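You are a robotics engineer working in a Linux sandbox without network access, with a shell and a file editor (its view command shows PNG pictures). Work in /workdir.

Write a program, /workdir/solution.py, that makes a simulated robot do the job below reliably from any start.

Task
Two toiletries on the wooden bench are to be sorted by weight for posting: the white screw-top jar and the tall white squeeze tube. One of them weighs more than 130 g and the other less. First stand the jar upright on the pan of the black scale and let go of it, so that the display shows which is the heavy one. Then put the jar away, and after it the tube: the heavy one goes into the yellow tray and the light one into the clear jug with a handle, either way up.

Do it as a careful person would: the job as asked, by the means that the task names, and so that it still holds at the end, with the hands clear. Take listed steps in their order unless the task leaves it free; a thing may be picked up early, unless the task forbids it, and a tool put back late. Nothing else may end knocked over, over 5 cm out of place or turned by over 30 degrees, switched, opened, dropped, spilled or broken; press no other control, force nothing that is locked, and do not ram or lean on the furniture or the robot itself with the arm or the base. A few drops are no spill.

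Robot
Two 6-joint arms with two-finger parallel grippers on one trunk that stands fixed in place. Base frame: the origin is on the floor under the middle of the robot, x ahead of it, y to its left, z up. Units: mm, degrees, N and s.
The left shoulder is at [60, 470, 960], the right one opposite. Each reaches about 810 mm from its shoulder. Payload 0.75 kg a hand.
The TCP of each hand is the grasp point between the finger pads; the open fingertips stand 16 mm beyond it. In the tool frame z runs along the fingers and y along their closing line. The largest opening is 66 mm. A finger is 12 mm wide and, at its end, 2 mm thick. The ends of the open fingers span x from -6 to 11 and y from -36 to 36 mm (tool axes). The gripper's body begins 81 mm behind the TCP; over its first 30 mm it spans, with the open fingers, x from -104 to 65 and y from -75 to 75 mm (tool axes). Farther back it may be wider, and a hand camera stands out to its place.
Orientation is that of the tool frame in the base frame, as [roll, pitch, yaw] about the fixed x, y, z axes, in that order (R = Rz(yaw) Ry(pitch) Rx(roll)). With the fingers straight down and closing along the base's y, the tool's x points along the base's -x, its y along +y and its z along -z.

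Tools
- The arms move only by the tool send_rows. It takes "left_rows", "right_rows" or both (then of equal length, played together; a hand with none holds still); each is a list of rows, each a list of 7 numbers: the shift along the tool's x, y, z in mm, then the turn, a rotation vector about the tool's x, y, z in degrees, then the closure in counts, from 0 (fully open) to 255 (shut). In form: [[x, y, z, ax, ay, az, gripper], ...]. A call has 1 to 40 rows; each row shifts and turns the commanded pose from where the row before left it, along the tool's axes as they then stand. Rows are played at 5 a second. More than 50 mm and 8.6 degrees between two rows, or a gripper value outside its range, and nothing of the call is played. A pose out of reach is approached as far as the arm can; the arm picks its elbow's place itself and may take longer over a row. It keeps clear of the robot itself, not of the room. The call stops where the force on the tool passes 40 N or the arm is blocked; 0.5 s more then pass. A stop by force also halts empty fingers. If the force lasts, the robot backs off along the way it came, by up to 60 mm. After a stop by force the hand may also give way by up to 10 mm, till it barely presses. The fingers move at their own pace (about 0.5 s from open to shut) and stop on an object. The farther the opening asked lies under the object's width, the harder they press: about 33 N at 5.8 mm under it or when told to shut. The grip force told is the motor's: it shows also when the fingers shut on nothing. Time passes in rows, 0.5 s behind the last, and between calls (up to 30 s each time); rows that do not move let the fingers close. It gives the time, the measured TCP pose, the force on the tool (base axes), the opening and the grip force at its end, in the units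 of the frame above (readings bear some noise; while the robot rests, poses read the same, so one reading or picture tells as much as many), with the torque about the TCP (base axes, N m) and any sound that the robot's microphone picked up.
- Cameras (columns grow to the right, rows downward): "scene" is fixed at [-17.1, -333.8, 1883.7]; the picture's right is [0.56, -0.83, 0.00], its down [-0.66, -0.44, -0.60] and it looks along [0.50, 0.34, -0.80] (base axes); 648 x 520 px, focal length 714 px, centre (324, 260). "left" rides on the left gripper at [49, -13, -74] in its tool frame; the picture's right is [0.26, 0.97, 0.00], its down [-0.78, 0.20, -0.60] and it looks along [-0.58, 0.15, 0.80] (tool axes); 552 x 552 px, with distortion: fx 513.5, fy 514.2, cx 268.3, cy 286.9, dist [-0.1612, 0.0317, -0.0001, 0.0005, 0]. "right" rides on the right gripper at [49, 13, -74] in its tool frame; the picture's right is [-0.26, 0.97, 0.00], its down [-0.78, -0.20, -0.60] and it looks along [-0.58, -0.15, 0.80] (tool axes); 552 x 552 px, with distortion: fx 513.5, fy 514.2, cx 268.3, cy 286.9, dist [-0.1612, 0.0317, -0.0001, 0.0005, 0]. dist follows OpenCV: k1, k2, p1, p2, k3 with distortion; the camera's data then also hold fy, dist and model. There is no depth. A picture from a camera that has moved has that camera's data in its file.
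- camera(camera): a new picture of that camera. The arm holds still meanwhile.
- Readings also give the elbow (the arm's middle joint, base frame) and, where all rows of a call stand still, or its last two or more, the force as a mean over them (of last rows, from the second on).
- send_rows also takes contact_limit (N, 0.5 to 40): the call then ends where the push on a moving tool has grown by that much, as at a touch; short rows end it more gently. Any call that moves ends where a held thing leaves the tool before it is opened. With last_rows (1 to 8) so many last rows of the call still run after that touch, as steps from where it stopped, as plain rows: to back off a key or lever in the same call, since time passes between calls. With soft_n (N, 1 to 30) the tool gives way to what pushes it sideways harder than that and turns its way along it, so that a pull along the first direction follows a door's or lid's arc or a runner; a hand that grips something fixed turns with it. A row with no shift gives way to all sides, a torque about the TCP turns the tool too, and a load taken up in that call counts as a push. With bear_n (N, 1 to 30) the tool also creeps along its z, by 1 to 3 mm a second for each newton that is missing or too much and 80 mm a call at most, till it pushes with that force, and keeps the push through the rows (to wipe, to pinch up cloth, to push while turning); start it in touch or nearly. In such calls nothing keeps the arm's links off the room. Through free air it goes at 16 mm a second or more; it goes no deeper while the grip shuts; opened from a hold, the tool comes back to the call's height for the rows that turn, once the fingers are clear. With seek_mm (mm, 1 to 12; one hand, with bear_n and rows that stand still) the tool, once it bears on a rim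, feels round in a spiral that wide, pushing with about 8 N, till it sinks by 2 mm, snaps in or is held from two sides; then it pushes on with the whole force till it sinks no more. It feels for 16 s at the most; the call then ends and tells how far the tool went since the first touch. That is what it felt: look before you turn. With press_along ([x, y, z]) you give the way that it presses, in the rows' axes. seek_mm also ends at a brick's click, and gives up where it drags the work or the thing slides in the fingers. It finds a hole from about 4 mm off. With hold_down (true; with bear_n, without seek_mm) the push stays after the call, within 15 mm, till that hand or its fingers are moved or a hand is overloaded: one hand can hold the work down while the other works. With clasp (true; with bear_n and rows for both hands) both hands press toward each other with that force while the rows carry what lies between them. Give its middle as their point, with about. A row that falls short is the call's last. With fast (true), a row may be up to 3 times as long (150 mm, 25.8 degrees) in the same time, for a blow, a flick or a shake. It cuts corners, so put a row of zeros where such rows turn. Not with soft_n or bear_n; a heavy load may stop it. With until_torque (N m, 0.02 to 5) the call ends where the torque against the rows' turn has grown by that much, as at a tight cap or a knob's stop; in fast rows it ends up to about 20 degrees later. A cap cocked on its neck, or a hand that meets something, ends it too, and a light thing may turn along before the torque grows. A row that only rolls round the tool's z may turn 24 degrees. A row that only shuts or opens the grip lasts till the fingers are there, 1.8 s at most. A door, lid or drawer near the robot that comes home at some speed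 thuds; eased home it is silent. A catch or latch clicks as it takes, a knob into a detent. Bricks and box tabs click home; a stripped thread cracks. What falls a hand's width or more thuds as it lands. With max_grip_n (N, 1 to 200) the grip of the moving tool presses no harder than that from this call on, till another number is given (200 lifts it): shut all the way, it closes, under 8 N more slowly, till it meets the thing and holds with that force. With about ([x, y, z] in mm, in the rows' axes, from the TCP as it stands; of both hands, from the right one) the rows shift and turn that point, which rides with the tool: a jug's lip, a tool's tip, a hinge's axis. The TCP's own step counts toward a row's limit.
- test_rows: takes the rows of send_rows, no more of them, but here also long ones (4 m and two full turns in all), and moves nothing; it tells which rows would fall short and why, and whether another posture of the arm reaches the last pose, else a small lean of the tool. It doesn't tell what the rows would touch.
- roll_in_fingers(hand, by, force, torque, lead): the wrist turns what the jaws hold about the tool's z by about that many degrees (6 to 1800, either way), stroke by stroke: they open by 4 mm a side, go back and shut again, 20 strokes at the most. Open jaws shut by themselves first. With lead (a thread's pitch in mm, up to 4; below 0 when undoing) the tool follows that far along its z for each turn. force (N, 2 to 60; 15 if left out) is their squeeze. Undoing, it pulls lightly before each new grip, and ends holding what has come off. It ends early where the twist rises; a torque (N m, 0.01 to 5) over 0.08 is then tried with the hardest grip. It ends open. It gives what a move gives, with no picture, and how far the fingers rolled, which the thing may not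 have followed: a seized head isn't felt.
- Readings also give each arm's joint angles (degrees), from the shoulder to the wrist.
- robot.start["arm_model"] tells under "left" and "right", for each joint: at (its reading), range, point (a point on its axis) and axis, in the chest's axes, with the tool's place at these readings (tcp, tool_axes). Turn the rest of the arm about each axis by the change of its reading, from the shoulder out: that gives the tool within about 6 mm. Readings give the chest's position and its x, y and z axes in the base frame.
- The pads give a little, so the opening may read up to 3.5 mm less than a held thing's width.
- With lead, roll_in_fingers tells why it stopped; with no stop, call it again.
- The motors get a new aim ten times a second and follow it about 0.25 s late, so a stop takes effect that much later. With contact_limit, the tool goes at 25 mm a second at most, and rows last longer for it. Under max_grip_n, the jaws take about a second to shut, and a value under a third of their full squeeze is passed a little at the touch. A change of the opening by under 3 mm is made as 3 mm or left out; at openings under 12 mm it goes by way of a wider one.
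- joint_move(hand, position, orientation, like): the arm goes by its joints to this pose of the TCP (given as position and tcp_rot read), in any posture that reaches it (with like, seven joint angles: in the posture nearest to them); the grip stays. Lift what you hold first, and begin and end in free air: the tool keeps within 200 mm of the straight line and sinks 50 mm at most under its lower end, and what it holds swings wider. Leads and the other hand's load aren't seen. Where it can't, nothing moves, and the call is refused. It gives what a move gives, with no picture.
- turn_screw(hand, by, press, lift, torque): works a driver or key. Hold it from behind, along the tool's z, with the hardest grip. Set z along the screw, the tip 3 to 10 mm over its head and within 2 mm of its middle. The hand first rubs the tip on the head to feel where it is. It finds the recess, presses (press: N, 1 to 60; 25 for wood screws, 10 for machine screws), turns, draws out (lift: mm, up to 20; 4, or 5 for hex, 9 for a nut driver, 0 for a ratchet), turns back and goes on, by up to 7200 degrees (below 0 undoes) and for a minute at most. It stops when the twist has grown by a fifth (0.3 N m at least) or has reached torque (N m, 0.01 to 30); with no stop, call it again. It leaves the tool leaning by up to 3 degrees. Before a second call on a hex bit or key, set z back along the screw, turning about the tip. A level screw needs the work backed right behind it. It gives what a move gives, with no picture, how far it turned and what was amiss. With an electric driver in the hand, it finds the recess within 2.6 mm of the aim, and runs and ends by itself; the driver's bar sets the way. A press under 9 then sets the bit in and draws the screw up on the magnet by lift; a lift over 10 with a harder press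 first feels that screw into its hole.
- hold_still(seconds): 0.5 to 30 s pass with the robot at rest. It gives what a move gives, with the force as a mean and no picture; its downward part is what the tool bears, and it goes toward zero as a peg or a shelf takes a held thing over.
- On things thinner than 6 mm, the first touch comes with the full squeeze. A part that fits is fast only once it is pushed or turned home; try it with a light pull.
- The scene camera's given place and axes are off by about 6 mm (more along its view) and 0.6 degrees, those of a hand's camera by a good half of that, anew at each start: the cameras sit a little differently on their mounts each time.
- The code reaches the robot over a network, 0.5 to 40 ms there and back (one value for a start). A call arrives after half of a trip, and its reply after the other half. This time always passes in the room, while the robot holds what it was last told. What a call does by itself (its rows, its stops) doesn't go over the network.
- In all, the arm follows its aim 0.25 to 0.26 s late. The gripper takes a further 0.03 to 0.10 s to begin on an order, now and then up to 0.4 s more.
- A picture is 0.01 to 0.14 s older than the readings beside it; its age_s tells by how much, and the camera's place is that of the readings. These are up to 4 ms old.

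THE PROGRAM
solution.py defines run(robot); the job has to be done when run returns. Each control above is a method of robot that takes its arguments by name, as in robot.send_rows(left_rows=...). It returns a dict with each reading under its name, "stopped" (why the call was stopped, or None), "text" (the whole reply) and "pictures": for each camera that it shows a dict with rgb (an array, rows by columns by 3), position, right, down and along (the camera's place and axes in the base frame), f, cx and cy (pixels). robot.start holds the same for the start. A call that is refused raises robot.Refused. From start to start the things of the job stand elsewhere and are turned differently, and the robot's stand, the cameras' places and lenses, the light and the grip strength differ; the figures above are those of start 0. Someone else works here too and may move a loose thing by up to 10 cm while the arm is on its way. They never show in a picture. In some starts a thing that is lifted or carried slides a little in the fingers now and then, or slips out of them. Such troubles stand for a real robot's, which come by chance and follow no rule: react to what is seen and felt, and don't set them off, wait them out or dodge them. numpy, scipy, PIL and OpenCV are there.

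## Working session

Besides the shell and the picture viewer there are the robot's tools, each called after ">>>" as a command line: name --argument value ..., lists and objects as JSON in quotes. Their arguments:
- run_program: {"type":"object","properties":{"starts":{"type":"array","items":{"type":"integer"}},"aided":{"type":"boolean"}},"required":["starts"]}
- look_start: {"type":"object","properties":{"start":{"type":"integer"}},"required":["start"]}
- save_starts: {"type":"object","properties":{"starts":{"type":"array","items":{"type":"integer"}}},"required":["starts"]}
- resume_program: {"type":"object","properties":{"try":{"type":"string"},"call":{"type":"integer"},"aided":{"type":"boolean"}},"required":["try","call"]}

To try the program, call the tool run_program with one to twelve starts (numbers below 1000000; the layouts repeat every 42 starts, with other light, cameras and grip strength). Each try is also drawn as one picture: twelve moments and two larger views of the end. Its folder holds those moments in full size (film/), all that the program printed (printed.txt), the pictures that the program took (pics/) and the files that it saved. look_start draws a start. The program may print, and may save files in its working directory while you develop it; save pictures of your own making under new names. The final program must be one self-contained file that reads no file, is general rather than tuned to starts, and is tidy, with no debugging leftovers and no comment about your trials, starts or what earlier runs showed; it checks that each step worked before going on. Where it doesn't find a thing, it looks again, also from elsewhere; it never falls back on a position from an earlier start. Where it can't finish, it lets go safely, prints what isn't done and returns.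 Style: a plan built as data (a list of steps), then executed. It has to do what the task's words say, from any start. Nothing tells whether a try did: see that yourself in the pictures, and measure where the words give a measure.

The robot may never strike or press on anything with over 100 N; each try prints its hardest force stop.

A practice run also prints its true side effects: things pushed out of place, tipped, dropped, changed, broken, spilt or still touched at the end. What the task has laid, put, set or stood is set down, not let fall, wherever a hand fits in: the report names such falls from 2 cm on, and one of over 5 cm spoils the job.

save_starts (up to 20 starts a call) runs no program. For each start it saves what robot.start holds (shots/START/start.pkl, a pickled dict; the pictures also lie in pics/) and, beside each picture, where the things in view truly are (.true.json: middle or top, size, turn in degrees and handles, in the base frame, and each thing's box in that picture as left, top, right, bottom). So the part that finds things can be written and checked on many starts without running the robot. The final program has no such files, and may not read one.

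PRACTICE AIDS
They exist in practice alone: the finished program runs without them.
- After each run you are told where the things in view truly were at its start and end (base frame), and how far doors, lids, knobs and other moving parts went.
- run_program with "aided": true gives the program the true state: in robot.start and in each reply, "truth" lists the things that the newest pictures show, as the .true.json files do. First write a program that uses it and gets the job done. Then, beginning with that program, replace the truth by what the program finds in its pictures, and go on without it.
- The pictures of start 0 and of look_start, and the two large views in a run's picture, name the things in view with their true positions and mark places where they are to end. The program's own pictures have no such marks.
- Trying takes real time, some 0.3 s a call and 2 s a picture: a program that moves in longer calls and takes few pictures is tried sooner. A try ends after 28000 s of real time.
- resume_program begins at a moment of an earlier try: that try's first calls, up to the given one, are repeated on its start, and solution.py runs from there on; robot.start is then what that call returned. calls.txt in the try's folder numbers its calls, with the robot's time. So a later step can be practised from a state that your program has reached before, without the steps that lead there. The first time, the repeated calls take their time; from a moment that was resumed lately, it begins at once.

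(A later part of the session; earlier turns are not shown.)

```bash
cd /workdir && cat src/30_view.py src/40_bench.py
```

```text
# ---------------------------------------------------------------- pictures

def camera_pose(picture):
    axes = np.column_stack([picture["right"], picture["down"], picture["along"]])
    return pose(picture["position"], Rotation.from_matrix(axes).as_matrix())


def sample(image, pixels):
    flat = pixels.reshape(-1, 2).astype(np.float32)
    block = np.resize(flat, (len(flat) // 1024 + 1, 1024, 2))
    values = cv2.remap(image, block, None, cv2.INTER_LINEAR).reshape(-1, *image.shape[2:])
    return values[:len(flat)].reshape(*pixels.shape[:-1], *image.shape[2:])


def doubled(normals):
    """Directions at twice their angle, so that opposite ones count alike."""
    x, y = normals[..., 0], normals[..., 1]
    return np.stack([x * x - y * y, 2 * x * y], -1)


def within(polygon, pixels, margin):
    legs = np.roll(polygon, -1, 0) - polygon
    normals = legs[:, ::-1] * (1, -1) / (np.linalg.norm(legs, axis=1)[:, None] + 1e-9)
    return (pixels @ normals.T - (polygon * normals).sum(1) < -margin).all(1)


def soft_step(values, width):
    return (0.5 + 0.5 * np.tanh(values / width)).astype(np.float32)


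class View:
    """A picture freed of distortion, with its edges and its camera's pose.

    Methods that take `seen` want the shape's pose in the camera's frame.
    """

    def __init__(self, picture):
        rgb = picture["rgb"]
        self.camera = camera_pose(picture)
        self.focal = picture["f"]
        self.centre = np.array([picture["cx"], picture["cy"]], float)
        valid = np.ones(rgb.shape[:2], np.uint8)
        if "dist" in picture:
            lens = np.array([[self.focal, 0, picture["cx"]], [0, picture["fy"], picture["cy"]],
                             [0, 0, 1]])
            self.centre += 20
            ideal = np.array([[self.focal, 0, self.centre[0]], [0, self.focal, self.centre[1]],
                              [0, 0, 1]])
            maps = cv2.initUndistortRectifyMap(lens, np.array(picture["dist"], float), None, ideal,
                                               (rgb.shape[1] + 40, rgb.shape[0] + 40), cv2.CV_32FC1)
            valid = cv2.remap(valid, *maps, cv2.INTER_NEAREST)
            rgb = cv2.remap(rgb, *maps, cv2.INTER_LINEAR, borderMode=cv2.BORDER_REPLICATE)
        self.rgb = rgb.astype(np.float32)
        self.valid = cv2.erode(valid, np.ones((5, 5), np.uint8), borderValue=0)
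        self.free = self.valid.copy()
        self.changed = None
        red, green, blue = cv2.split(self.rgb / 160)
        self.tones = cv2.merge([(red + green + blue) / 3, 2 * (red - green), 2 * (green - blue)])
        self.tensor = cv2.GaussianBlur(self.gradients(0.8), (0, 0), 0.7)
        # A broad slope of brightness, such as glare, is no edge.
        glare = cv2.erode(self.tensor[..., 2], np.ones((11, 11), np.uint8))[..., None]
        self.edges = self.tensor[..., :2] / (self.tensor[..., 2:] + 3 * glare + 0.025 ** 2)

    def gradients(self, blur):
        """Structure tensor: the doubled direction of the gradient, then its energy."""
        tones = cv2.GaussianBlur(self.tones, (0, 0), blur)
        gx, gy = (cv2.Sobel(tones, cv2.CV_32F, *order, scale=1 / 8) for order in ((1, 0), (0, 1)))
        return np.dstack([(gx * gx - gy * gy).sum(2), 2 * (gx * gy).sum(2),
                          (gx * gx + gy * gy).sum(2)])

    def soft_edges(self, blur):
        tensor = self.gradients(blur) * blur ** 2
        return tensor[..., :2] / (tensor[..., 2:] + 0.05 ** 2) * self.free[..., None]

    @cached_property
    def logs(self):
        return np.log(cv2.GaussianBlur(self.rgb, (0, 0), 1) + 4)

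    def compare_with(self, earlier):
        """Note how much each pixel differs from an earlier picture of the same fixed camera."""
        change = cv2.blur(self.logs - earlier.logs, (3, 3))
        self.changed = soft_step(np.abs(change - np.median(change, (0, 1))).max(2) - 0.09, 0.03)

    @cached_property
    def colours(self):
        """How much each pixel looks white, yellow or black beside the bench's wood."""
        warmth, light = self.logs[..., 0] - self.logs[..., 2], self.logs.mean(2)
        spots = grid(*BENCH_AREA, 15)
        pixels = self.project(apply(inverse(self.camera), np.c_[spots, np.full(len(spots), BENCH_Z)]))
        pixels = pixels[sample(self.free, pixels) > 0]
        warmths, lights = (sample(image, pixels) if len(pixels) else image for image in (warmth, light))
        wood = max(np.percentile(warmths, 62), 0.2)
        warmth, light = warmth / wood, light - np.median(lights[warmths >= np.median(warmths)])
        return {"white": soft_step(0.85 - warmth, 0.15) * soft_step(light + 0.6, 0.15),
                "yellow": soft_step(warmth - 0.9, 0.2) * soft_step(light + 0.7, 0.15),
                "black": soft_step(0.75 - warmth, 0.2) * (0.6 + 0.4 * soft_step(-light, 0.3))}

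    def project(self, points):
        return self.focal * points[..., :2] / np.maximum(points[..., 2:], 1) + self.centre

    def hulls(self, shape, seen):
        """Each part's silhouette, as points of the shape and as pixels."""
        found = []
        for corners in shape.corners:
            points = apply(seen, corners)
            ahead = points[:, 2] > 12
            if ahead.sum() > 3:
                pixels = self.project(points[ahead]).astype(np.float32)
                order = cv2.convexHull(pixels, returnPoints=False).ravel()
                found.append((corners[ahead][order], pixels[order]))
        return found

    def cover(self, mask, shape, frame, margin):
        """Blank out in the mask what the shape hides, and some pixels around it."""
        for _, polygon in self.hulls(shape, inverse(self.camera) @ frame):
            polygon = np.round(polygon).astype(np.int32)
            cv2.fillConvexPoly(mask, polygon, 0)
            cv2.polylines(mask, [polygon], True, 0, 2 * margin + 1)

    def outline(self, shape, seen, step=4):
        """Points of the shape on its visible edges, their pixels and the normals there."""
        hulls = self.hulls(shape, seen)
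        pieces = [np.zeros((0, 6))]
        lines = [line for line in shape.lines if inverse(seen)[2, 3] > line[0, 2]]
        for index, loop in enumerate([hull[0] for hull in hulls] + lines):
            points, directions = walk(loop, step)
            pixels = self.project(apply(seen, points))
            is_line = index >= len(hulls)
            inside = np.zeros(len(points), bool)
            for other, (_, polygon) in enumerate(hulls):
                if other != index and (is_line or other or not shape.hollow):
                    inside |= within(polygon, pixels, 1.5 if is_line else -1)
            pieces.append(np.c_[points, directions][inside == is_line])
        points, directions = np.hsplit(np.vstack(pieces), 2)
        pixels = self.project(apply(seen, points))
        along = self.project(apply(seen, points + 0.5 * directions)) - pixels
        normals = along[:, ::-1] * (1, -1) / (np.linalg.norm(along, axis=1)[:, None] + 1e-9)
        return points, pixels, normals

    def nearest_edges(self, pixels, normals, reach):
        """Distance along each normal to the likeliest edge, and that edge's strength."""
        offsets = np.arange(-reach - 1, reach + 2)
        tensor = sample(self.tensor, pixels[:, None] + offsets[:, None] * normals[:, None])
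        across = 2 * (tensor[..., :2] * doubled(normals)[:, None]).sum(2) - tensor[..., 2]
        slope = np.sqrt(np.maximum(across, 0))
        before, here, after = slope[:, :-2], slope[:, 1:-1], slope[:, 2:]
        strength = here / (here + 0.04) * ((here >= before) & (here > after))
        best = (strength * np.exp(-(offsets[1:-1] / reach) ** 2)).argmax(1)
        at = np.arange(len(best)), best
        bend = np.minimum(before[at] - 2 * here[at] + after[at], -1e-9)
        fine = np.clip(0.5 * (before[at] - after[at]) / bend, -0.5, 0.5)
        return offsets[best + 1] + fine, strength[at]

    def support(self, shape, seen, free):
        """How well edges bear out the visible outline (0 to 1), and the share that is visible."""
        _, pixels, normals = self.outline(shape, seen)
        visible = sample(free, pixels) > 0
        if visible.sum() < 5:
            return 0.0, 0.0
        pixels, normals = pixels[visible], normals[visible]
        agreement = (sample(self.edges, pixels) * doubled(normals)).sum(1)
        # Short ends count nearly as much as long sides.
        weights = 1 / (3 + (normals @ normals.T > 0.9).sum(1))
        return float(np.average(agreement, weights=weights)), float(visible.mean())


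@dataclass
class Term:
    """A shape in a view; `seen` gives its pose in the camera's frame for some parameters."""
    view: View
    shape: Shape
    seen: Callable
    free: np.ndarray
    reach: float = 1.0

    def evidence(self, values):
        support, visible = self.view.support(self.shape, self.seen(values), self.free)
        return (support - 0.2) * visible ** 0.5

    def gaps(self, values, reach):
        """Per outline point: how it moves with each parameter, its edge's distance and weight."""
        points, pixels, normals = self.view.outline(self.shape, self.seen(values))
        visible = sample(self.free, pixels) > 0
        points, pixels, normals = points[visible], pixels[visible], normals[visible]
        if len(points) < 4:
            return np.zeros((0, len(values))), np.zeros(0), np.zeros(0)
        reach = max(2, round(reach * self.reach))
        slopes = [((self.view.project(apply(self.seen(values + step), points)) - pixels)
                   * normals).sum(1) / 0.05 for step in 0.05 * np.eye(len(values))]
        gaps, strengths = self.view.nearest_edges(pixels, normals, reach)
        return np.column_stack(slopes) / reach, gaps / reach, (strengths / 0.6) ** 2


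def fit(terms, spreads, reaches, start=None):
    """Parameters that lay the outlines on edges, held near zero by their expected spreads."""
    prior = np.asarray(spreads, float) ** -2
    values = np.zeros(len(prior)) if start is None else np.array(start, float)
    for reach in reaches:
        slopes, gaps, strengths = map(np.concatenate, zip(*(term.gaps(values, reach) for term in terms)))
        change = np.zeros(len(values))
        for _ in range(4):
            weights = strengths / (1 + ((gaps - slopes @ change) / 0.3) ** 2)
            change = np.linalg.solve(slopes.T @ (weights[:, None] * slopes) + np.diag(prior),
                                     slopes.T @ (weights * gaps) - prior * values)
        values = values + change
    return values


def peaks(places, scores, apart, count):
    """Indices of the best scores whose places lie some way from each other."""
    chosen = []
    for index in np.argsort(-scores)[:3000]:
        if all(np.linalg.norm(places[index] - places[other]) > apart for other in chosen):
            chosen.append(index)
            if len(chosen) == count:
                break
    return chosen


# ---------------------------------------------------------------- finding things

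FOUND = 0.47


def is_upright(frame):
    return frame[2, 2] > 0.97


def is_lying(frame):
    return abs(frame[2, 2]) < 0.3


def rosette(*radii):
    """The middle and eight spots on a circle of each radius."""
    return np.vstack([np.zeros((1, 3))] + [ring(0, radius)[::4] for radius in radii])


@dataclass
class Sighting:
    frame: np.ndarray
    support: float
    visible: float
    likeness: float

    @property
    def score(self):
        return self.support * self.visible ** 0.25 * min(1.0, 0.3 + self.likeness)


def best_of(sightings):
    return max(sightings, key=lambda s: s.score, default=Sighting(None, 0, 0, 0))


class Bench:
    """Where the things of the job were last seen; a thing in a hand is left out."""

    def __init__(self):
        self.frames = {}
        self.first_frames = {}

    def middle(self, name):
        return apply(self.frames[name], KINDS[name].shape.middle)

    def over(self, holder, spots):
        """Which of these spots (x, y) lie over the floor of the scale, the tray or the jug."""
        frame = self.frames[holder]
        local = (spots - frame[:2, 3]) @ frame[:2, :2]
        return (np.abs(local) < np.array(KINDS[holder].floor_size) / 2).all(-1)

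    def holds(self, holder, name):
        """Whether the thing stands on the scale's pan, or is in the tray or the jug."""
        if holder == "scale":
            on_pan = apply(inverse(self.frames[holder]), self.frames[name][:3, 3])[:2] - (PAN_X, 0)
            return is_upright(self.frames[name]) and np.abs(on_pan).max() < 52
        return bool(self.over(holder, self.middle(name)[:2]))

    def ground(self, name, spots):
        """Height of what the thing would rest on at these spots."""
        heights = np.full(len(spots), BENCH_Z)
        if KINDS[name].lying is not None:
            for holder in self.frames:
                heights[self.over(holder, spots)] = BENCH_Z + KINDS[holder].floor
        return heights

    def settle(self, name, frame):
        """Note a thing that was let go in this pose as resting on what is below."""
        if is_upright(frame):
            frame = pose(frame[:3, 3], rotation_vector(frame) * (0, 0, 1))
        lowest = apply(frame, KINDS[name].shape.skin)[:, 2].min()
        self.frames[name] = raised(frame, self.ground(name, frame[None, :2, 3])[0] - lowest)

    def gaps(self, points, without=None):
        """Distance of each point from the nearest thing."""
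        gaps = np.full(points.shape[:-1], 70.0)
        for name, frame in self.frames.items():
            if name != without:
                gaps = np.minimum(gaps, KINDS[name].shape.gaps(apply(inverse(frame), points)))
        return gaps

    def unhidden(self, view, name, frame):
        """The view's free pixels, less those where other things stand in front of this one."""
        free = view.free.copy()
        eye, middle = view.camera[:2, 3], apply(frame, KINDS[name].shape.middle)[:2]
        for other, other_frame in self.frames.items():
            if other == name or KINDS[other].height < 50 or self.over(other, middle):
                continue
            nearer = np.linalg.norm(self.middle(other)[:2] - eye) < np.linalg.norm(middle - eye)
            if nearer or KINDS[name].height < 50:
                view.cover(free, KINDS[other].shape, other_frame, 1)
        return free

    def likeness(self, view, name):
        """How much each pixel looks like the thing; what has not changed elsewhere does not."""
        colour = view.colours[KINDS[name].colour]
        if view.changed is None or name not in self.first_frames:
            return colour
        unchanged = 1 - view.changed
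        view.cover(unchanged, KINDS[name].shape, self.first_frames[name], 2)
        return colour * (1 - unchanged)

    def judge(self, view, name, frame):
        kind, free = KINDS[name], self.unhidden(view, name, frame)
        seen = inverse(view.camera) @ frame
        support, visible = view.support(kind.shape, seen, free)
        inner = view.project(apply(seen, 0.75 * kind.shape.skin[::17] + 0.25 * kind.shape.middle))
        inner = inner[sample(free, inner) > 0]
        likeness = sample(self.likeness(view, name), inner).mean() if len(inner) else 0
        return Sighting(frame, support, visible, float(likeness))

    def refine(self, view, name, frame):
        """Move a guessed pose until the outline lies on the picture's edges."""
        shape, to_camera = KINDS[name].shape, inverse(view.camera)
        middle = apply(frame, shape.middle)
        zoom = max(1, round(view.focal / np.linalg.norm(middle - view.camera[:3, 3])))
        lean = 0.01 if frame[2, 2] > 0.9999 else 3

        def moved(x):
            return pose(middle + (x[0], x[1], 0), x[2:]) @ pose(-middle) @ frame

        term = Term(view, shape, lambda x: to_camera @ moved(x), self.unhidden(view, name, frame))
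        change = fit([term], (10, 10, lean, lean, 15), (5 * zoom, 4 * zoom, 3 * zoom, 2, 2))
        return self.judge(view, name, moved(change * (1, 1, lean > 1, lean > 1, 1)))

    def end_for_end(self, view, name, frame):
        """The best sighting of a lying thing near this pose, with its ends either way round."""
        middle = apply(frame, KINDS[name].shape.middle)
        along = frame[:3, 2] * (1, 1, 0)
        return best_of(self.refine(view, name, pose(middle + shift * along, (0, 0, yaw)) @ pose(-middle) @ frame)
                       for shift, yaw in product((0, -10, 10, -20, 20), (0, 180)))

    def best_turned(self, view, name, frame):
        """The pose turned about the vertical to where it fits the picture best."""
        kind, free, to_camera = KINDS[name], self.unhidden(view, name, frame), inverse(view.camera)
        turned = [nudged(frame, turn=(0, 0, yaw)) for yaw in range(0, 360, 10)]
        return max(turned, key=lambda f: view.support(kind.shape, to_camera @ f, free)[0] + kind.front * f[0, 0])

    def sweep(self, view, name, area, rests):
        """The likeliest poses of a thing anywhere in the area, in any of these resting poses."""
        kind, to_camera = KINDS[name], inverse(view.camera)
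        spots = grid(*area, kind.search_step)
        spots = np.c_[spots, self.ground(name, spots)]
        middles = apply(to_camera, spots + (0, 0, apply(rests[0], kind.shape.middle)[2]))
        colour = self.likeness(view, name) * view.free
        keep = sample(cv2.blur(colour, (15, 15)), view.project(middles)) > 0.2
        if not keep.any():
            return []
        spots = spots[keep]
        step_px = kind.search_step * view.focal / np.median(middles[keep, 2])
        edges = view.soft_edges(np.clip(0.6 * step_px, 1.2, 8))
        scores = np.zeros((len(spots), len(rests)))
        tiles = np.unique(spots[:, :2] // 120, axis=0, return_inverse=True)[1].ravel()
        for tile, (k, rest) in product(range(tiles.max() + 1), enumerate(rests)):
            members = spots[tiles == tile]
            seen = to_camera @ pose(members.mean(0)) @ rest
            points, _, normals = view.outline(kind.shape, seen, 2 * kind.search_step)
            if len(points):
                shifts = ((members - members.mean(0)) @ to_camera[:3, :3].T)[:, None]
                inner = 0.6 * points[::4] + 0.4 * kind.shape.middle
                likeness = sample(colour, view.project(apply(seen, inner) + shifts)).mean(1)
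                rim = sample(edges, view.project(apply(seen, points) + shifts))
                support = (rim * doubled(normals)).sum(2).mean(1)
                scores[tiles == tile, k] = support * np.minimum(1, 0.3 + likeness)
        return [pose(spots[i]) @ rests[scores[i].argmax()]
                for i in peaks(spots, scores.max(1), 16, 8)]

    def leaning_in_jug(self, view, name):
        """The likeliest poses of the tube leaning in the jug, either way up."""
        kind, guesses = KINDS[name], []
        floor = self.frames["jug"][:3, 3] + (0, 0, KINDS["jug"].floor)
        for foot, top, yaw, end in product(rosette(20), rosette(30), kind.yaws,
                                           (np.eye(4), kind.upended)):
            lean = np.degrees(np.cross((0, 0, 1), top - foot) / 125) + (0.9, 0, 0)
            guesses.append(pose(floor + foot, lean) @ pose(turn=(0, 0, yaw)) @ end)
        to_camera = inverse(view.camera)
        guesses.sort(key=lambda f: -view.support(kind.shape, to_camera @ f, view.free)[0])
        return guesses[:6]

    def collides(self, name, frame):
        points = apply(frame, KINDS[name].shape.skin[::7])
        points = points[points[:, 2] > points[:, 2].min() + 10]
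        return np.mean(self.gaps(points, without=name) < 3) > 0.06

    def search(self, view, name):
        """The best sighting anywhere on the bench: standing, or else fallen over."""
        kind = KINDS[name]

        def refined(guesses):
            sightings = sorted((self.refine(view, name, guess) for guess in guesses),
                               key=lambda s: -s.score)
            return [s for s in sightings[:5] if not self.collides(name, s.frame)]

        standing = [pose(turn=(0, 0, yaw)) for yaw in kind.yaws]
        best = best_of(self.refine(view, name, self.best_turned(view, name, s.frame))
                       for s in refined(self.sweep(view, name, BENCH_AREA, standing))[:3])
        if best.score < 0.7 and kind.lying is not None and name in self.first_frames:
            lying = [pose(turn=(0, 0, yaw)) @ kind.lying for yaw in range(0, 360, 12)]
            best = best_of([best, *(self.end_for_end(view, name, s.frame)
                                    for s in refined(self.sweep(view, name, BENCH_AREA, lying))[:2])])
            if kind.upended is not None and "jug" in self.frames:
                best = best_of([best, *refined(self.leaning_in_jug(view, name))])
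        nearby = [] if best.frame is None else [nudged(best.frame, shift) for shift in rosette(6)]
        return best_of([best, *refined(nearby)])

    def calibrate(self, view):
        """Set the camera's pose right along with the things' places, from their known sizes."""
        names = list(self.frames)

        def camera(x):
            return nudged(view.camera, x[:3], x[3:6])

        def placed(name, x):
            ahead, aside, yaw = x[6:].reshape(-1, 3)[names.index(name)]
            return nudged(self.frames[name], (ahead, aside, 0), (0, 0, yaw))

        def term(name):
            return Term(view, KINDS[name].shape, lambda x: inverse(camera(x)) @ placed(name, x),
                        self.unhidden(view, name, self.frames[name]))

        spreads = np.r_[6, 6, 6, 0.6, 0.6, 0.6, np.tile((25, 25, 10), len(names))]
        x = fit([term(name) for name in names], spreads, (4, 3, 3, 2, 2, 2))
        view.camera, self.frames = camera(x), {name: placed(name, x) for name in names}

    def update(self, view, name):
        """Look for a thing; tell whether it is "still", "moved", "hidden" or "lost"."""
        old = self.frames.get(name)
        as_was = stay = best = best_of([])
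        if old is not None:
            as_was = self.judge(view, name, old)
            if as_was.visible < 0.25:
                return "hidden"
            stay = self.refine(view, name, old)
            if stay.support < 0.55 and KINDS[name].upended is not None and self.holds("jug", name):
                stay = best_of([stay, *(self.refine(view, name, f) for f in self.leaning_in_jug(view, name))])
            best = stay
        if stay.support < 0.55 or stay.likeness < 0.4:
            found = self.search(view, name)
            if found.score > max(FOUND, stay.score + 0.1):
                best = found
        if best.support + 0.2 * best.likeness < 0.47 or best.likeness < 0.3:
            return "lost"
        if old is not None:
            shift = np.linalg.norm(apply(best.frame, KINDS[name].shape.middle) - self.middle(name))
            self.trace = getattr(self, "trace", []) + [(name, round(shift), round(as_was.visible, 2), round(as_was.support, 2), round(best.support, 2), best is stay)] * int(shift > 4)
            # The less there is to be seen, the more clearly a small move has to show.
            if shift < 5 or (shift < 20 and best.support - as_was.support < 0.8 - 0.7 * as_was.visible):
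                return "still"
        self.frames[name] = best.frame
        return "moved"
```

```bash
cd /workdir && cat src/50_arm.py src/60_plan.py
```

```text
# ---------------------------------------------------------------- the arms

UPPER_ARM, FOREARM, WRIST = 305.9, 300.0, 199.8
# Waist, shoulder, elbow, forearm roll, wrist bend, hand roll. The elbow stays bent,
# since near full stretch the joints' friction reads as a large force on the tool.
JOINT_RANGES = np.array([(-120, -60, 29, -135, 9, -165), (120, 78, 135, 135, 121, 165)])
EASY_STRETCH = 560
PARK_JOINTS = np.array([65, -8, 80, 0, 108, 0])
# Offsets: of each joint from its reading, then of the scene camera's frame from the base's.
OFFSET_VARIANCE = np.diag(np.array([1.3, 0.8, 0.8, 2.8, 2.3, 1.8, 12, 12, 1.5]) ** 2)
LOOK_SPREADS = np.array([3, 3, 2, 0.5, 0.5, 0.5])


def facing(heading, tilt):
    """Tool axes with the fingers tilted from straight down toward a heading."""
    return rotation((0, 0, heading)) @ rotation((0, 180 - tilt, 0))


def joint_lag(joints, forward, loaded):
    """How far each joint rests from its command, after turning forward or back."""
    shoulder, forearm, hand = np.radians(np.cumsum(joints[[1, 2, 4]]))
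    elbow_lever = FOREARM * np.sin(forearm) + WRIST * np.sin(hand)
    levers = np.array([0, UPPER_ARM * np.sin(shoulder) + elbow_lever, elbow_lever, 0, 0, 0]) / 500
    lag = np.where(forward, (-0.22, -0.15, -0.5, -0.4, -0.2, -0.4), (0.22, 0, 0.65, 0.4, 0.5, 0.4))
    lag[1] += 0 if forward[1] else 2.3 * levers[1]
    return lag + 0.25 * levers * loaded


class Arm:
    """One arm. `hand` is where the tool truly is: its reading, set right by the camera.

    The pictures teach it the offsets; `slack` is what these leave over at the last look.
    """

    def __init__(self, robot, side):
        self.robot, self.side = robot, side
        self.shoulder = SHOULDERS[side]
        self.park_joints = PARK_JOINTS * (np.sign(self.shoulder[1]), 1, 1, 1, 1, 1)
        self.offsets, self.variance, self.slack = np.zeros(9), OFFSET_VARIANCE, np.eye(4)
        self.closure, self.cargo, self.in_hand, self.pad_give = 0, None, None, 0
        self.forward = np.ones(6, bool)
        self.learned_lag = np.zeros((2, 6))
        self.take_readings(robot.start)
        self.command = self.reading
        view = View(robot.start["pictures"][side])
        self.given_mount = inverse(self.reading) @ view.camera
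        self.mount = self.fit_mount(view)

    def take_readings(self, reply):
        turn = Rotation.from_euler("xyz", reply[f"{self.side}_tcp_rot"], degrees=True)
        self.reading = pose(reply[f"{self.side}_position"], turn.as_matrix())
        self.opening = reply[f"{self.side}_opening"]

    def fit_mount(self, view):
        """The camera's place on the hand, from where the fingers show in its picture."""
        def mount(x):
            return self.given_mount @ pose(x[:3], x[3:])
        term = Term(view, fingers(self.opening, False), lambda x: inverse(mount(x)), view.free)
        return mount(fit([term], (3, 3, 3, 0.35, 0.35, 0.35), (40, 30, 20, 12, 8, 5, 3)))

    def solve(self, tools):
        """Joint angles at which the motors read a pose, or each pose of a stack."""
        x, y, z = np.moveaxis(tools[..., :3, 3] - WRIST * tools[..., :3, 2] - self.shoulder, -1, 0)
        cosine = (x * x + y * y + z * z - UPPER_ARM ** 2 - FOREARM ** 2) / (2 * UPPER_ARM * FOREARM)
        waist, elbow = np.arctan2(y, x), np.arccos(np.clip(cosine, -1, 1))
        shoulder = np.arctan2(np.hypot(x, y), z) - np.arctan2(
            FOREARM * np.sin(elbow), UPPER_ARM + FOREARM * np.cos(elbow))
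        forearm = Rotation.from_euler("ZY", np.stack([waist, shoulder + elbow], -1)).as_matrix()
        wrist = np.swapaxes(forearm, -1, -2) @ tools[..., :3, :3]
        return np.degrees(np.stack([
            waist, shoulder, elbow, np.arctan2(wrist[..., 1, 2], wrist[..., 0, 2]),
            np.arccos(np.clip(wrist[..., 2, 2], -1, 1)),
            np.arctan2(wrist[..., 2, 1], -wrist[..., 2, 0])], -1))

    def links(self, joints):
        """The elbow, the wrist and the tool's pose as the motors would read them."""
        upper = rotation((0, 0, joints[0])) @ rotation((0, joints[1], 0))
        lower = upper @ rotation((0, joints[2], 0))
        tool = lower @ Rotation.from_euler("ZYZ", joints[3:], degrees=True).as_matrix()
        elbow = self.shoulder + UPPER_ARM * upper[:, 2]
        wrist = elbow + FOREARM * lower[:, 2]
        return elbow, wrist, pose(wrist + WRIST * tool[:, 2], tool)

    @property
    def joints(self):
        return self.solve(self.reading)

    def modelled(self, joints, offsets):
        return pose(offsets[6:]) @ self.links(joints + offsets[:6])[2]

    def hand_at(self, joints):
        return self.modelled(joints, self.offsets) @ self.slack

    @property
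    def hand(self):
        return self.hand_at(self.joints)

    def joints_for(self, hands):
        """Joint readings at which the hand is at a pose, or at each pose of a stack."""
        tools = pose(-self.offsets[6:]) @ np.asarray(hands) @ inverse(self.slack)
        return self.solve(tools) - self.offsets[:6]

    def slopes(self):
        """How the hand's pose changes with each offset."""
        here = self.modelled(self.joints, self.offsets)
        return np.column_stack([difference(here, self.modelled(self.joints, self.offsets + step)) / 0.1
                                for step in 0.1 * np.eye(len(self.offsets))])

    def doubt(self):
        """By how much the hand may be shifted and turned from where it is thought to be."""
        slopes = self.slopes()
        return np.sqrt(np.diag(slopes @ self.variance @ slopes.T) + LOOK_SPREADS ** 2)

    def learn(self, hand):
        """Update the offsets from the pose that a picture shows, as a Kalman filter does."""
        slopes = self.slopes()
        gain = self.variance @ slopes.T @ np.linalg.inv(
            slopes @ self.variance @ slopes.T + np.diag(LOOK_SPREADS ** 2))
        self.offsets = self.offsets + gain @ difference(self.modelled(self.joints, self.offsets), hand)
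        self.variance = self.variance - gain @ slopes @ self.variance + 0.003 * OFFSET_VARIANCE
        self.slack = inverse(self.modelled(self.joints, self.offsets)) @ hand

    def forearms(self, hands):
        """Points along the forearm for each pose of a stack."""
        waist, shoulder = np.radians(self.joints_for(hands)[:, :2]).T
        upward = np.c_[np.sin(shoulder) * np.cos(waist), np.sin(shoulder) * np.sin(waist),
                       np.cos(shoulder)]
        elbows = self.shoulder + self.offsets[6:] + UPPER_ARM * upward
        return np.linspace(elbows, hands[:, :3, 3] - WRIST * hands[:, :3, 2], 12, axis=1)

    def strain(self, hands):
        """A cost for each pose that grows toward the joints' limits and is infinite beyond."""
        joints = self.joints_for(hands)
        cost = ((np.maximum(50 - joints[..., 2], 0) / 6) ** 2
                + (np.maximum(22 - joints[..., 4], 0) / 10) ** 2
                + (joints[..., 3] / 90) ** 2 + (joints[..., 5] / 90) ** 2)
        is_within = ((joints > JOINT_RANGES[0]) & (joints < JOINT_RANGES[1])).all(-1)
        return np.where(is_within, cost, np.inf)

    def heading_to(self, point):
        return np.degrees(np.arctan2(point[1] - self.shoulder[1], point[0] - self.shoulder[0]))

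    def lifted(self, hand, height):
        """The pose raised, and drawn in as far as needed to stay in easy reach."""
        wrist = self.links(self.joints_for(hand))[1] - self.shoulder
        stretch, radius = max(np.linalg.norm(wrist), EASY_STRETCH), np.hypot(*wrist[:2])
        allowed = np.sqrt(max(stretch ** 2 - (wrist[2] + height) ** 2, 0))
        return nudged(hand, (*(wrist[:2] * min(allowed / radius - 1, 0)), height))

    def swing(self, start, end, step):
        """Poses from one to the other, with each joint turning one way only."""
        first, last = self.joints_for(start), self.joints_for(end)
        count = int(max(distance(start, end), 4 * np.abs(last - first).max()) / step) + 1
        return [self.hand_at(joints) for joints in np.linspace(first, last, count + 1)[1:]]

    def rows_to(self, goal):
        """The rows that take the commanded pose to the goal; they must be sent next."""
        rows = []
        for command in between(self.command, goal, 45, 8):
            step = inverse(self.command) @ command
            rows.append([*step[:3, 3].tolist(), *rotation_vector(step).tolist(), self.closure])
            self.command = command
        return rows

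    def send(self, rows):
        for first in range(0, len(rows), 40):
            reply = self.robot.send_rows(**{f"{self.side}_rows": rows[first:first + 40]})
            self.take_readings(reply)
            if reply["stopped"]:
                self.command = self.reading
                raise Setback(f"the {self.side} arm {reply['stopped']}")

    def follow(self, hands, learn=True):
        """Move through the poses, commanding each joint ahead by its lag."""
        rows = []
        start = turning_points = self.joints
        for joints in self.joints_for(hands):
            advance = np.where(self.forward, 1, -1) * (joints - turning_points)
            self.forward = self.forward ^ (advance < -0.3)
            turning_points = np.where((advance > 0) | (advance < -0.3), joints, turning_points)
            lag = joint_lag(joints, self.forward, self.cargo is not None)
            lag += self.learned_lag[self.forward.astype(int), range(6)]
            rows += self.rows_to(self.links(joints - lag)[2])
        self.send(rows)
        if learn:
            error = (self.joints - joints) * (np.abs(turning_points - start) > 0.1)
            self.learned_lag[self.forward.astype(int), range(6)] += 0.9 * error
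            self.learned_lag = np.clip(self.learned_lag, -1.5, 1.5)

    def go_straight(self, goal, step, tolerance=None):
        """Move along a line; with a tolerance, make up for what is still missing."""
        self.follow(between(self.hand, goal, step, 3))
        for _ in range(3):
            if tolerance is None or miss(self.hand, goal) < tolerance:
                break
            self.follow([goal])

    def sink_onto(self, goal):
        """Go down in small steps until what the hand holds is borne, near the goal's height.

        The hand then stays behind its command. Friction does the same for a few steps,
        so it takes a longer stall to count where the hand is still too high.
        """
        commands, above = [self.command] * 2, self.hand[2, 3] - goal[2, 3]
        for height in np.arange(above - 4, -32, -4):
            self.follow([raised(goal, height)], learn=False)
            before, above = above, self.hand[2, 3] - goal[2, 3]
            if before - above < 1.5 and above - height > (8 if above < 4 else 24):
                self.send(self.rows_to(commands[-2]))
                return
            commands.append(self.command)
        raise Setback(f"nothing bears the {self.cargo}")

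    def set_opening(self, opening):
        self.closure = round(255 * (1 - opening / FULL_OPENING))
        self.send([[0] * 6 + [self.closure]] * 2)

    def hide_in(self, scene, free, margin, with_cargo=True):
        """Blank the arm out of the scene picture's free pixels."""
        elbow, wrist, _ = self.links(self.joints + self.offsets[:6])
        links = Shape([rod(self.shoulder, elbow, 60), rod(elbow, wrist, ARM_RADIUS)])
        scene.cover(free, links, pose(self.offsets[6:]), margin)
        scene.cover(free, PALM, self.hand, margin)
        scene.cover(free, fingers(round(self.opening)), self.hand, margin)
        if self.cargo and with_cargo:
            scene.cover(free, KINDS[self.cargo].shape, self.hand @ self.in_hand, margin)


# ---------------------------------------------------------------- choosing poses and routes

APPROACH = 95
ROUTE_ROOM = 24
ELBOW_ROOM = 190
ANY_SIDE = tuple(range(0, 360, 15))
FLAT_SIDES = (0, 180, 10, -10, 170, 190, 20, -20, 160, 200)


@dataclass(eq=False)
class Hold:
    """A way to hold a thing: how high on it the fingertips reach, and from which sides."""
    tips: float
    sides: tuple
    cost: float
    width: float
    shallow: float = 0
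    end: np.ndarray = field(default_factory=pose)


HOLDS = {
    "jar": (Hold(52, ANY_SIDE, 0, 50), Hold(61, ANY_SIDE, 0.7, 50), Hold(86, ANY_SIDE, 2, 45),
            Hold(93, ANY_SIDE, 4, 45), Hold(52, ANY_SIDE, 3, 50, shallow=8)),
    "tube": (Hold(100, FLAT_SIDES, 0, 17), Hold(126, FLAT_SIDES, 0.3, 12),
             Hold(136, FLAT_SIDES, 1, 10), Hold(146, FLAT_SIDES, 2.5, 8),
             Hold(35, ANY_SIDE, 5, 30, shallow=8), Hold(85, ANY_SIDE, 5, 34, shallow=11),
             Hold(108, ANY_SIDE, 6, 36, shallow=12),
             Hold(128, ANY_SIDE, 5, 30, shallow=8, end=KINDS["tube"].upended),
             Hold(144, ANY_SIDE, 5, 30, shallow=8, end=KINDS["tube"].upended)),
}


@dataclass
class Landing:
    """Where a thing can be stood: spots with their costs, and the upright way down to them."""
    spots: np.ndarray
    costs: np.ndarray
    run_in: float


@dataclass
class Grasp:
    arm: Arm
    hold: Hold
    hand: np.ndarray
    on_thing: np.ndarray
    cost: float


class Space:
    """The free room among the things on the bench."""

    def __init__(self, bench, without=None):
        self.bench, self.without = bench, without

    def gap(self, points):
        return np.minimum(self.bench.gaps(points, self.without), points[..., 2] - BENCH_Z).min(-1)

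    def room(self, arm, hands, opening, cargo=None):
        """For each pose, the least spare distance around the arm, the fingers and the cargo."""
        hands = np.reshape(hands, (-1, 4, 4))
        gaps = [self.gap(arm.forearms(hands)) - ARM_RADIUS + 10,
                self.gap(apply(hands, PALM.skin)) - 6,
                self.gap(apply(hands, fingers(round(opening)).skin))]
        if cargo is not None:
            gaps.append(self.gap(apply(hands, cargo)))
        return np.min(gaps, axis=0)

    def cheapest(self, arm, hands, costs, opening, backs, bound):
        """Index and total of the pose whose cost and lack of room add up to the least.

        The room is also taken with the hand drawn back along its fingers by each of `backs`.
        """
        best, order = None, np.argsort(costs)
        for first in range(0, len(order), 12):
            batch = order[first:first + 12]
            batch = batch[costs[batch] < bound]
            if not len(batch):
                break
            room = np.min([self.room(arm, hands[batch] @ pose((0, 0, -back)), opening)
                           for back in backs], axis=0)
            totals = costs[batch] + 10 * np.maximum(1 - room / ROUTE_ROOM, 0) ** 2
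            totals[room < 2] = np.inf
            if totals.min() < bound:
                best, bound = batch[totals.argmin()], totals.min()
        return best, np.inf if best is None else bound

    def route(self, arm, goal, step, cargo=None):
        """The lowest way to the goal that keeps clear of things: up, across and down."""
        start = arm.hand
        ends = list(zip((start, goal), self.room(arm, (start, goal), arm.opening, cargo)))
        heights = start[2, 3], goal[2, 3]
        levels = [max(heights) + rise for rise in (0, 20, 45, 75, 110, 150, 200)]
        best, least_lack = None, np.inf
        for level in [None] + levels:
            corners = [start, goal]
            if level:
                corners[1:1] = [arm.lifted(end, level - end[2, 3]) for end in corners
                                if level > end[2, 3] + 1]
            if not np.isfinite(arm.strain(corners[1:])).all():
                continue
            legs = list(zip(corners, corners[1:]))
            checks = [hand for leg in legs for hand in arm.swing(*leg, 12)]
            rooms = self.room(arm, checks, arm.opening, cargo)
            wanted = [min(ROUTE_ROOM, *(room - 2 + 0.3 * distance(hand, end) for end, room in ends))
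                      for hand in checks]
            lack = max(np.max(wanted - rooms), 0)
            if lack < least_lack and rooms.min() > min(6, ends[0][1] - 2, ends[1][1] - 2):
                best = [hand for leg in legs for hand in (*arm.swing(*leg, step), leg[1])]
                least_lack = lack
            if least_lack == 0:
                break
        if best is None:
            raise Setback(f"the {arm.side} arm finds no free way")
        return best


def reaches(spots):
    """Level distance of each spot from each shoulder."""
    return np.array([np.linalg.norm((spots - at)[..., :2], axis=-1) for at in SHOULDERS.values()])


def landing(bench, holder):
    """The spots on the scale's pan, in the tray or in the jug."""
    kind = KINDS[holder]
    if holder == "scale":
        offsets = np.array(list(product(range(-36, 37, 12), range(-36, 37, 12), (0,))))
        leeway = (26, 26, 1)
    elif holder == "tray":
        offsets = np.array(list(product(range(-40, 41, 20), (-12, 0, 12), (0,))))
        leeway = (30, 15, 1)
    else:
        # The fingers may not fit into the jug's mouth all the way down.
        offsets = np.outer((0, 5, 9, 13, 17, 22), (0, 0, 1))
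        leeway = (1, 1, 4)
    centre = (PAN_X if holder == "scale" else 0, 0, kind.floor)
    spots = apply(bench.frames[holder], offsets + centre)
    costs = ((offsets / leeway) ** 2).sum(1)
    if holder == "scale":
        # Either hand may have to fetch the thing from there.
        costs += ((np.maximum(reaches(spots) - 710, 0) / 25) ** 2).sum(0)
    return Landing(spots, costs - costs.min(), kind.height - kind.floor + 22)


def stopover(bench, name, toward):
    """Bare spots among the things, handy for the hand nearest a point and clear of the other toiletry."""
    places = np.array([frame[:2, 3] for frame in bench.first_frames.values()])
    spots = grid(places.min(0) + (0, -60), places.max(0) + (0, 60), 25)
    spots = np.c_[spots, np.full(len(spots), BENCH_Z)]
    covered = np.any([bench.over(holder, spots[:, :2]) for holder in bench.frames], axis=0)
    gaps = np.min([bench.gaps(spots + (0, 0, z)) for z in (20, 60, 100)], axis=0)
    costs = ((reaches(spots)[reaches(toward).argmin()] - 500) / 90) ** 2 + ((70 - gaps) / 10) ** 2
    for other in HOLDS.keys() & bench.frames.keys() - {name}:
        apart = np.linalg.norm((spots - bench.middle(other))[:, :2], axis=1)
        costs += (np.maximum(ELBOW_ROOM - apart, 0) / 20) ** 2
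    is_bare = ~covered & (gaps > 45)
    return Landing(spots[is_bare], costs[is_bare], 25)


def errands(bench, name, holder):
    """What to carry, and the places for it by preference.

    The thing goes to its holder, or else to a handier spot. If no hand gets at it,
    the other toiletry may be in the way.
    """
    yield name, [partial(landing, bench, holder), partial(stopover, bench, name, bench.middle(holder))]
    for other in HOLDS.keys() & bench.frames.keys() - {name}:
        middle = bench.middle(other)
        is_put_away = bench.holds("tray", other) or bench.holds("jug", other)
        if not is_put_away and np.linalg.norm((middle - bench.middle(name))[:2]) < ELBOW_ROOM:
            yield other, [partial(stopover, bench, other, middle)]


def choose_placing(space, arm, in_hand, opening, goal, bound=60):
    """The hand's pose that stands a held thing on one of the spots, and the cost of it."""
    spins = np.array([pose(turn=(0, 0, spin)) for spin in range(0, 360, 10)]) @ inverse(in_hand)
    hands = np.tile(spins, (len(goal.spots), 1, 1))
    hands[:, :3, 3] += np.repeat(goal.spots, len(spins), axis=0)
    if not len(hands):
        return None, np.inf
    costs = np.repeat(goal.costs, len(spins))
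    costs += (arm.strain(hands) + arm.strain(pose((0, 0, goal.run_in)) @ hands)) / 2
    index, cost = space.cheapest(arm, hands, costs, opening + 6, (0, 45), bound)
    return None if index is None else hands[index], cost


def grasps(arm, name, frame):
    """For each hold and tilt, the costs and poses of taking the thing from each side."""
    for hold, tilt in product(HOLDS[name], range(15, 90, 5)):
        at = (0, 0, hold.tips + 16 * np.cos(np.radians(tilt)))
        on_thing = np.array([hold.end @ pose(at, facing(side, tilt)) for side in hold.sides])
        on_thing = on_thing @ pose((0, 0, -hold.shallow))
        hands = frame @ on_thing
        costs = arm.strain(hands) + arm.strain(hands @ pose((0, 0, -APPROACH))) / 2
        costs += hold.cost + ((tilt - 40) / 30) ** 2 + (hands[:, 2, 1] / 0.15) ** 2
        if hold.sides is FLAT_SIDES:
            costs += (np.sin(np.radians(hold.sides)) / 0.3) ** 2
        if np.isfinite(costs).any() and KINDS[name].shape.gaps(apply(on_thing[0], PALM.skin)).min() > 14:
            yield costs, hold, hands, on_thing


def choose_grasp(bench, arms, name, goal):
    """The cheapest grasp from which the same hand can also stand the thing at the goal."""
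    space = Space(bench, without=name)
    options = [(arm, *option) for arm in arms for option in grasps(arm, name, bench.frames[name])]
    best, bound = None, 45
    for arm, costs, hold, hands, on_thing in sorted(options, key=lambda option: option[1].min()):
        index, cost = space.cheapest(arm, hands, costs, FULL_OPENING, (0, APPROACH / 2, APPROACH), bound)
        if index is None:
            continue
        in_hand = inverse(on_thing[index]) @ hold.end
        placing, more = choose_placing(space, arm, in_hand, hold.width, goal, bound - cost)
        if placing is None:
            continue
        # It costs extra if the hand has to climb over something on the way.
        way = arm.swing(*(arm.lifted(end, goal.run_in + 20) for end in (hands[index], placing)), 25)
        cost += more + 8 * (space.room(arm, way, hold.width).min() < 8)
        if cost < bound:
            best, bound = Grasp(arm, hold, hands[index], on_thing[index], cost), cost
    return best


def vantages(bench, arm, name, point, best_range):
    """Poses from which the hand's camera has a clear view of a point of a thing, the handiest first."""
    def is_clear(hand):
        sight = np.linspace((hand @ arm.mount)[:3, 3], point, 30)
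        return Space(bench).room(arm, hand, FULL_OPENING)[0] > 34 and bench.gaps(sight, name).min() > 22

    options = []
    for farther, tilt, aside in product((0, 50, 110, 190), (-10, 0, 10, 20, 30), (0, -22, 22, -45, 45)):
        axes = pose(turn=facing(arm.heading_to(point) + aside, tilt))
        back = apply(axes @ arm.mount, (0, 0, best_range + farther))
        hand = nudged(axes, point - back)
        cost = arm.strain(hand) + farther / 40 + ((tilt - 8) / 14) ** 2 + (aside / 35) ** 2
        options.append((float(cost), hand))
    options.sort(key=lambda option: option[0])
    return (hand for cost, hand in options if np.isfinite(cost) and is_clear(hand))
```

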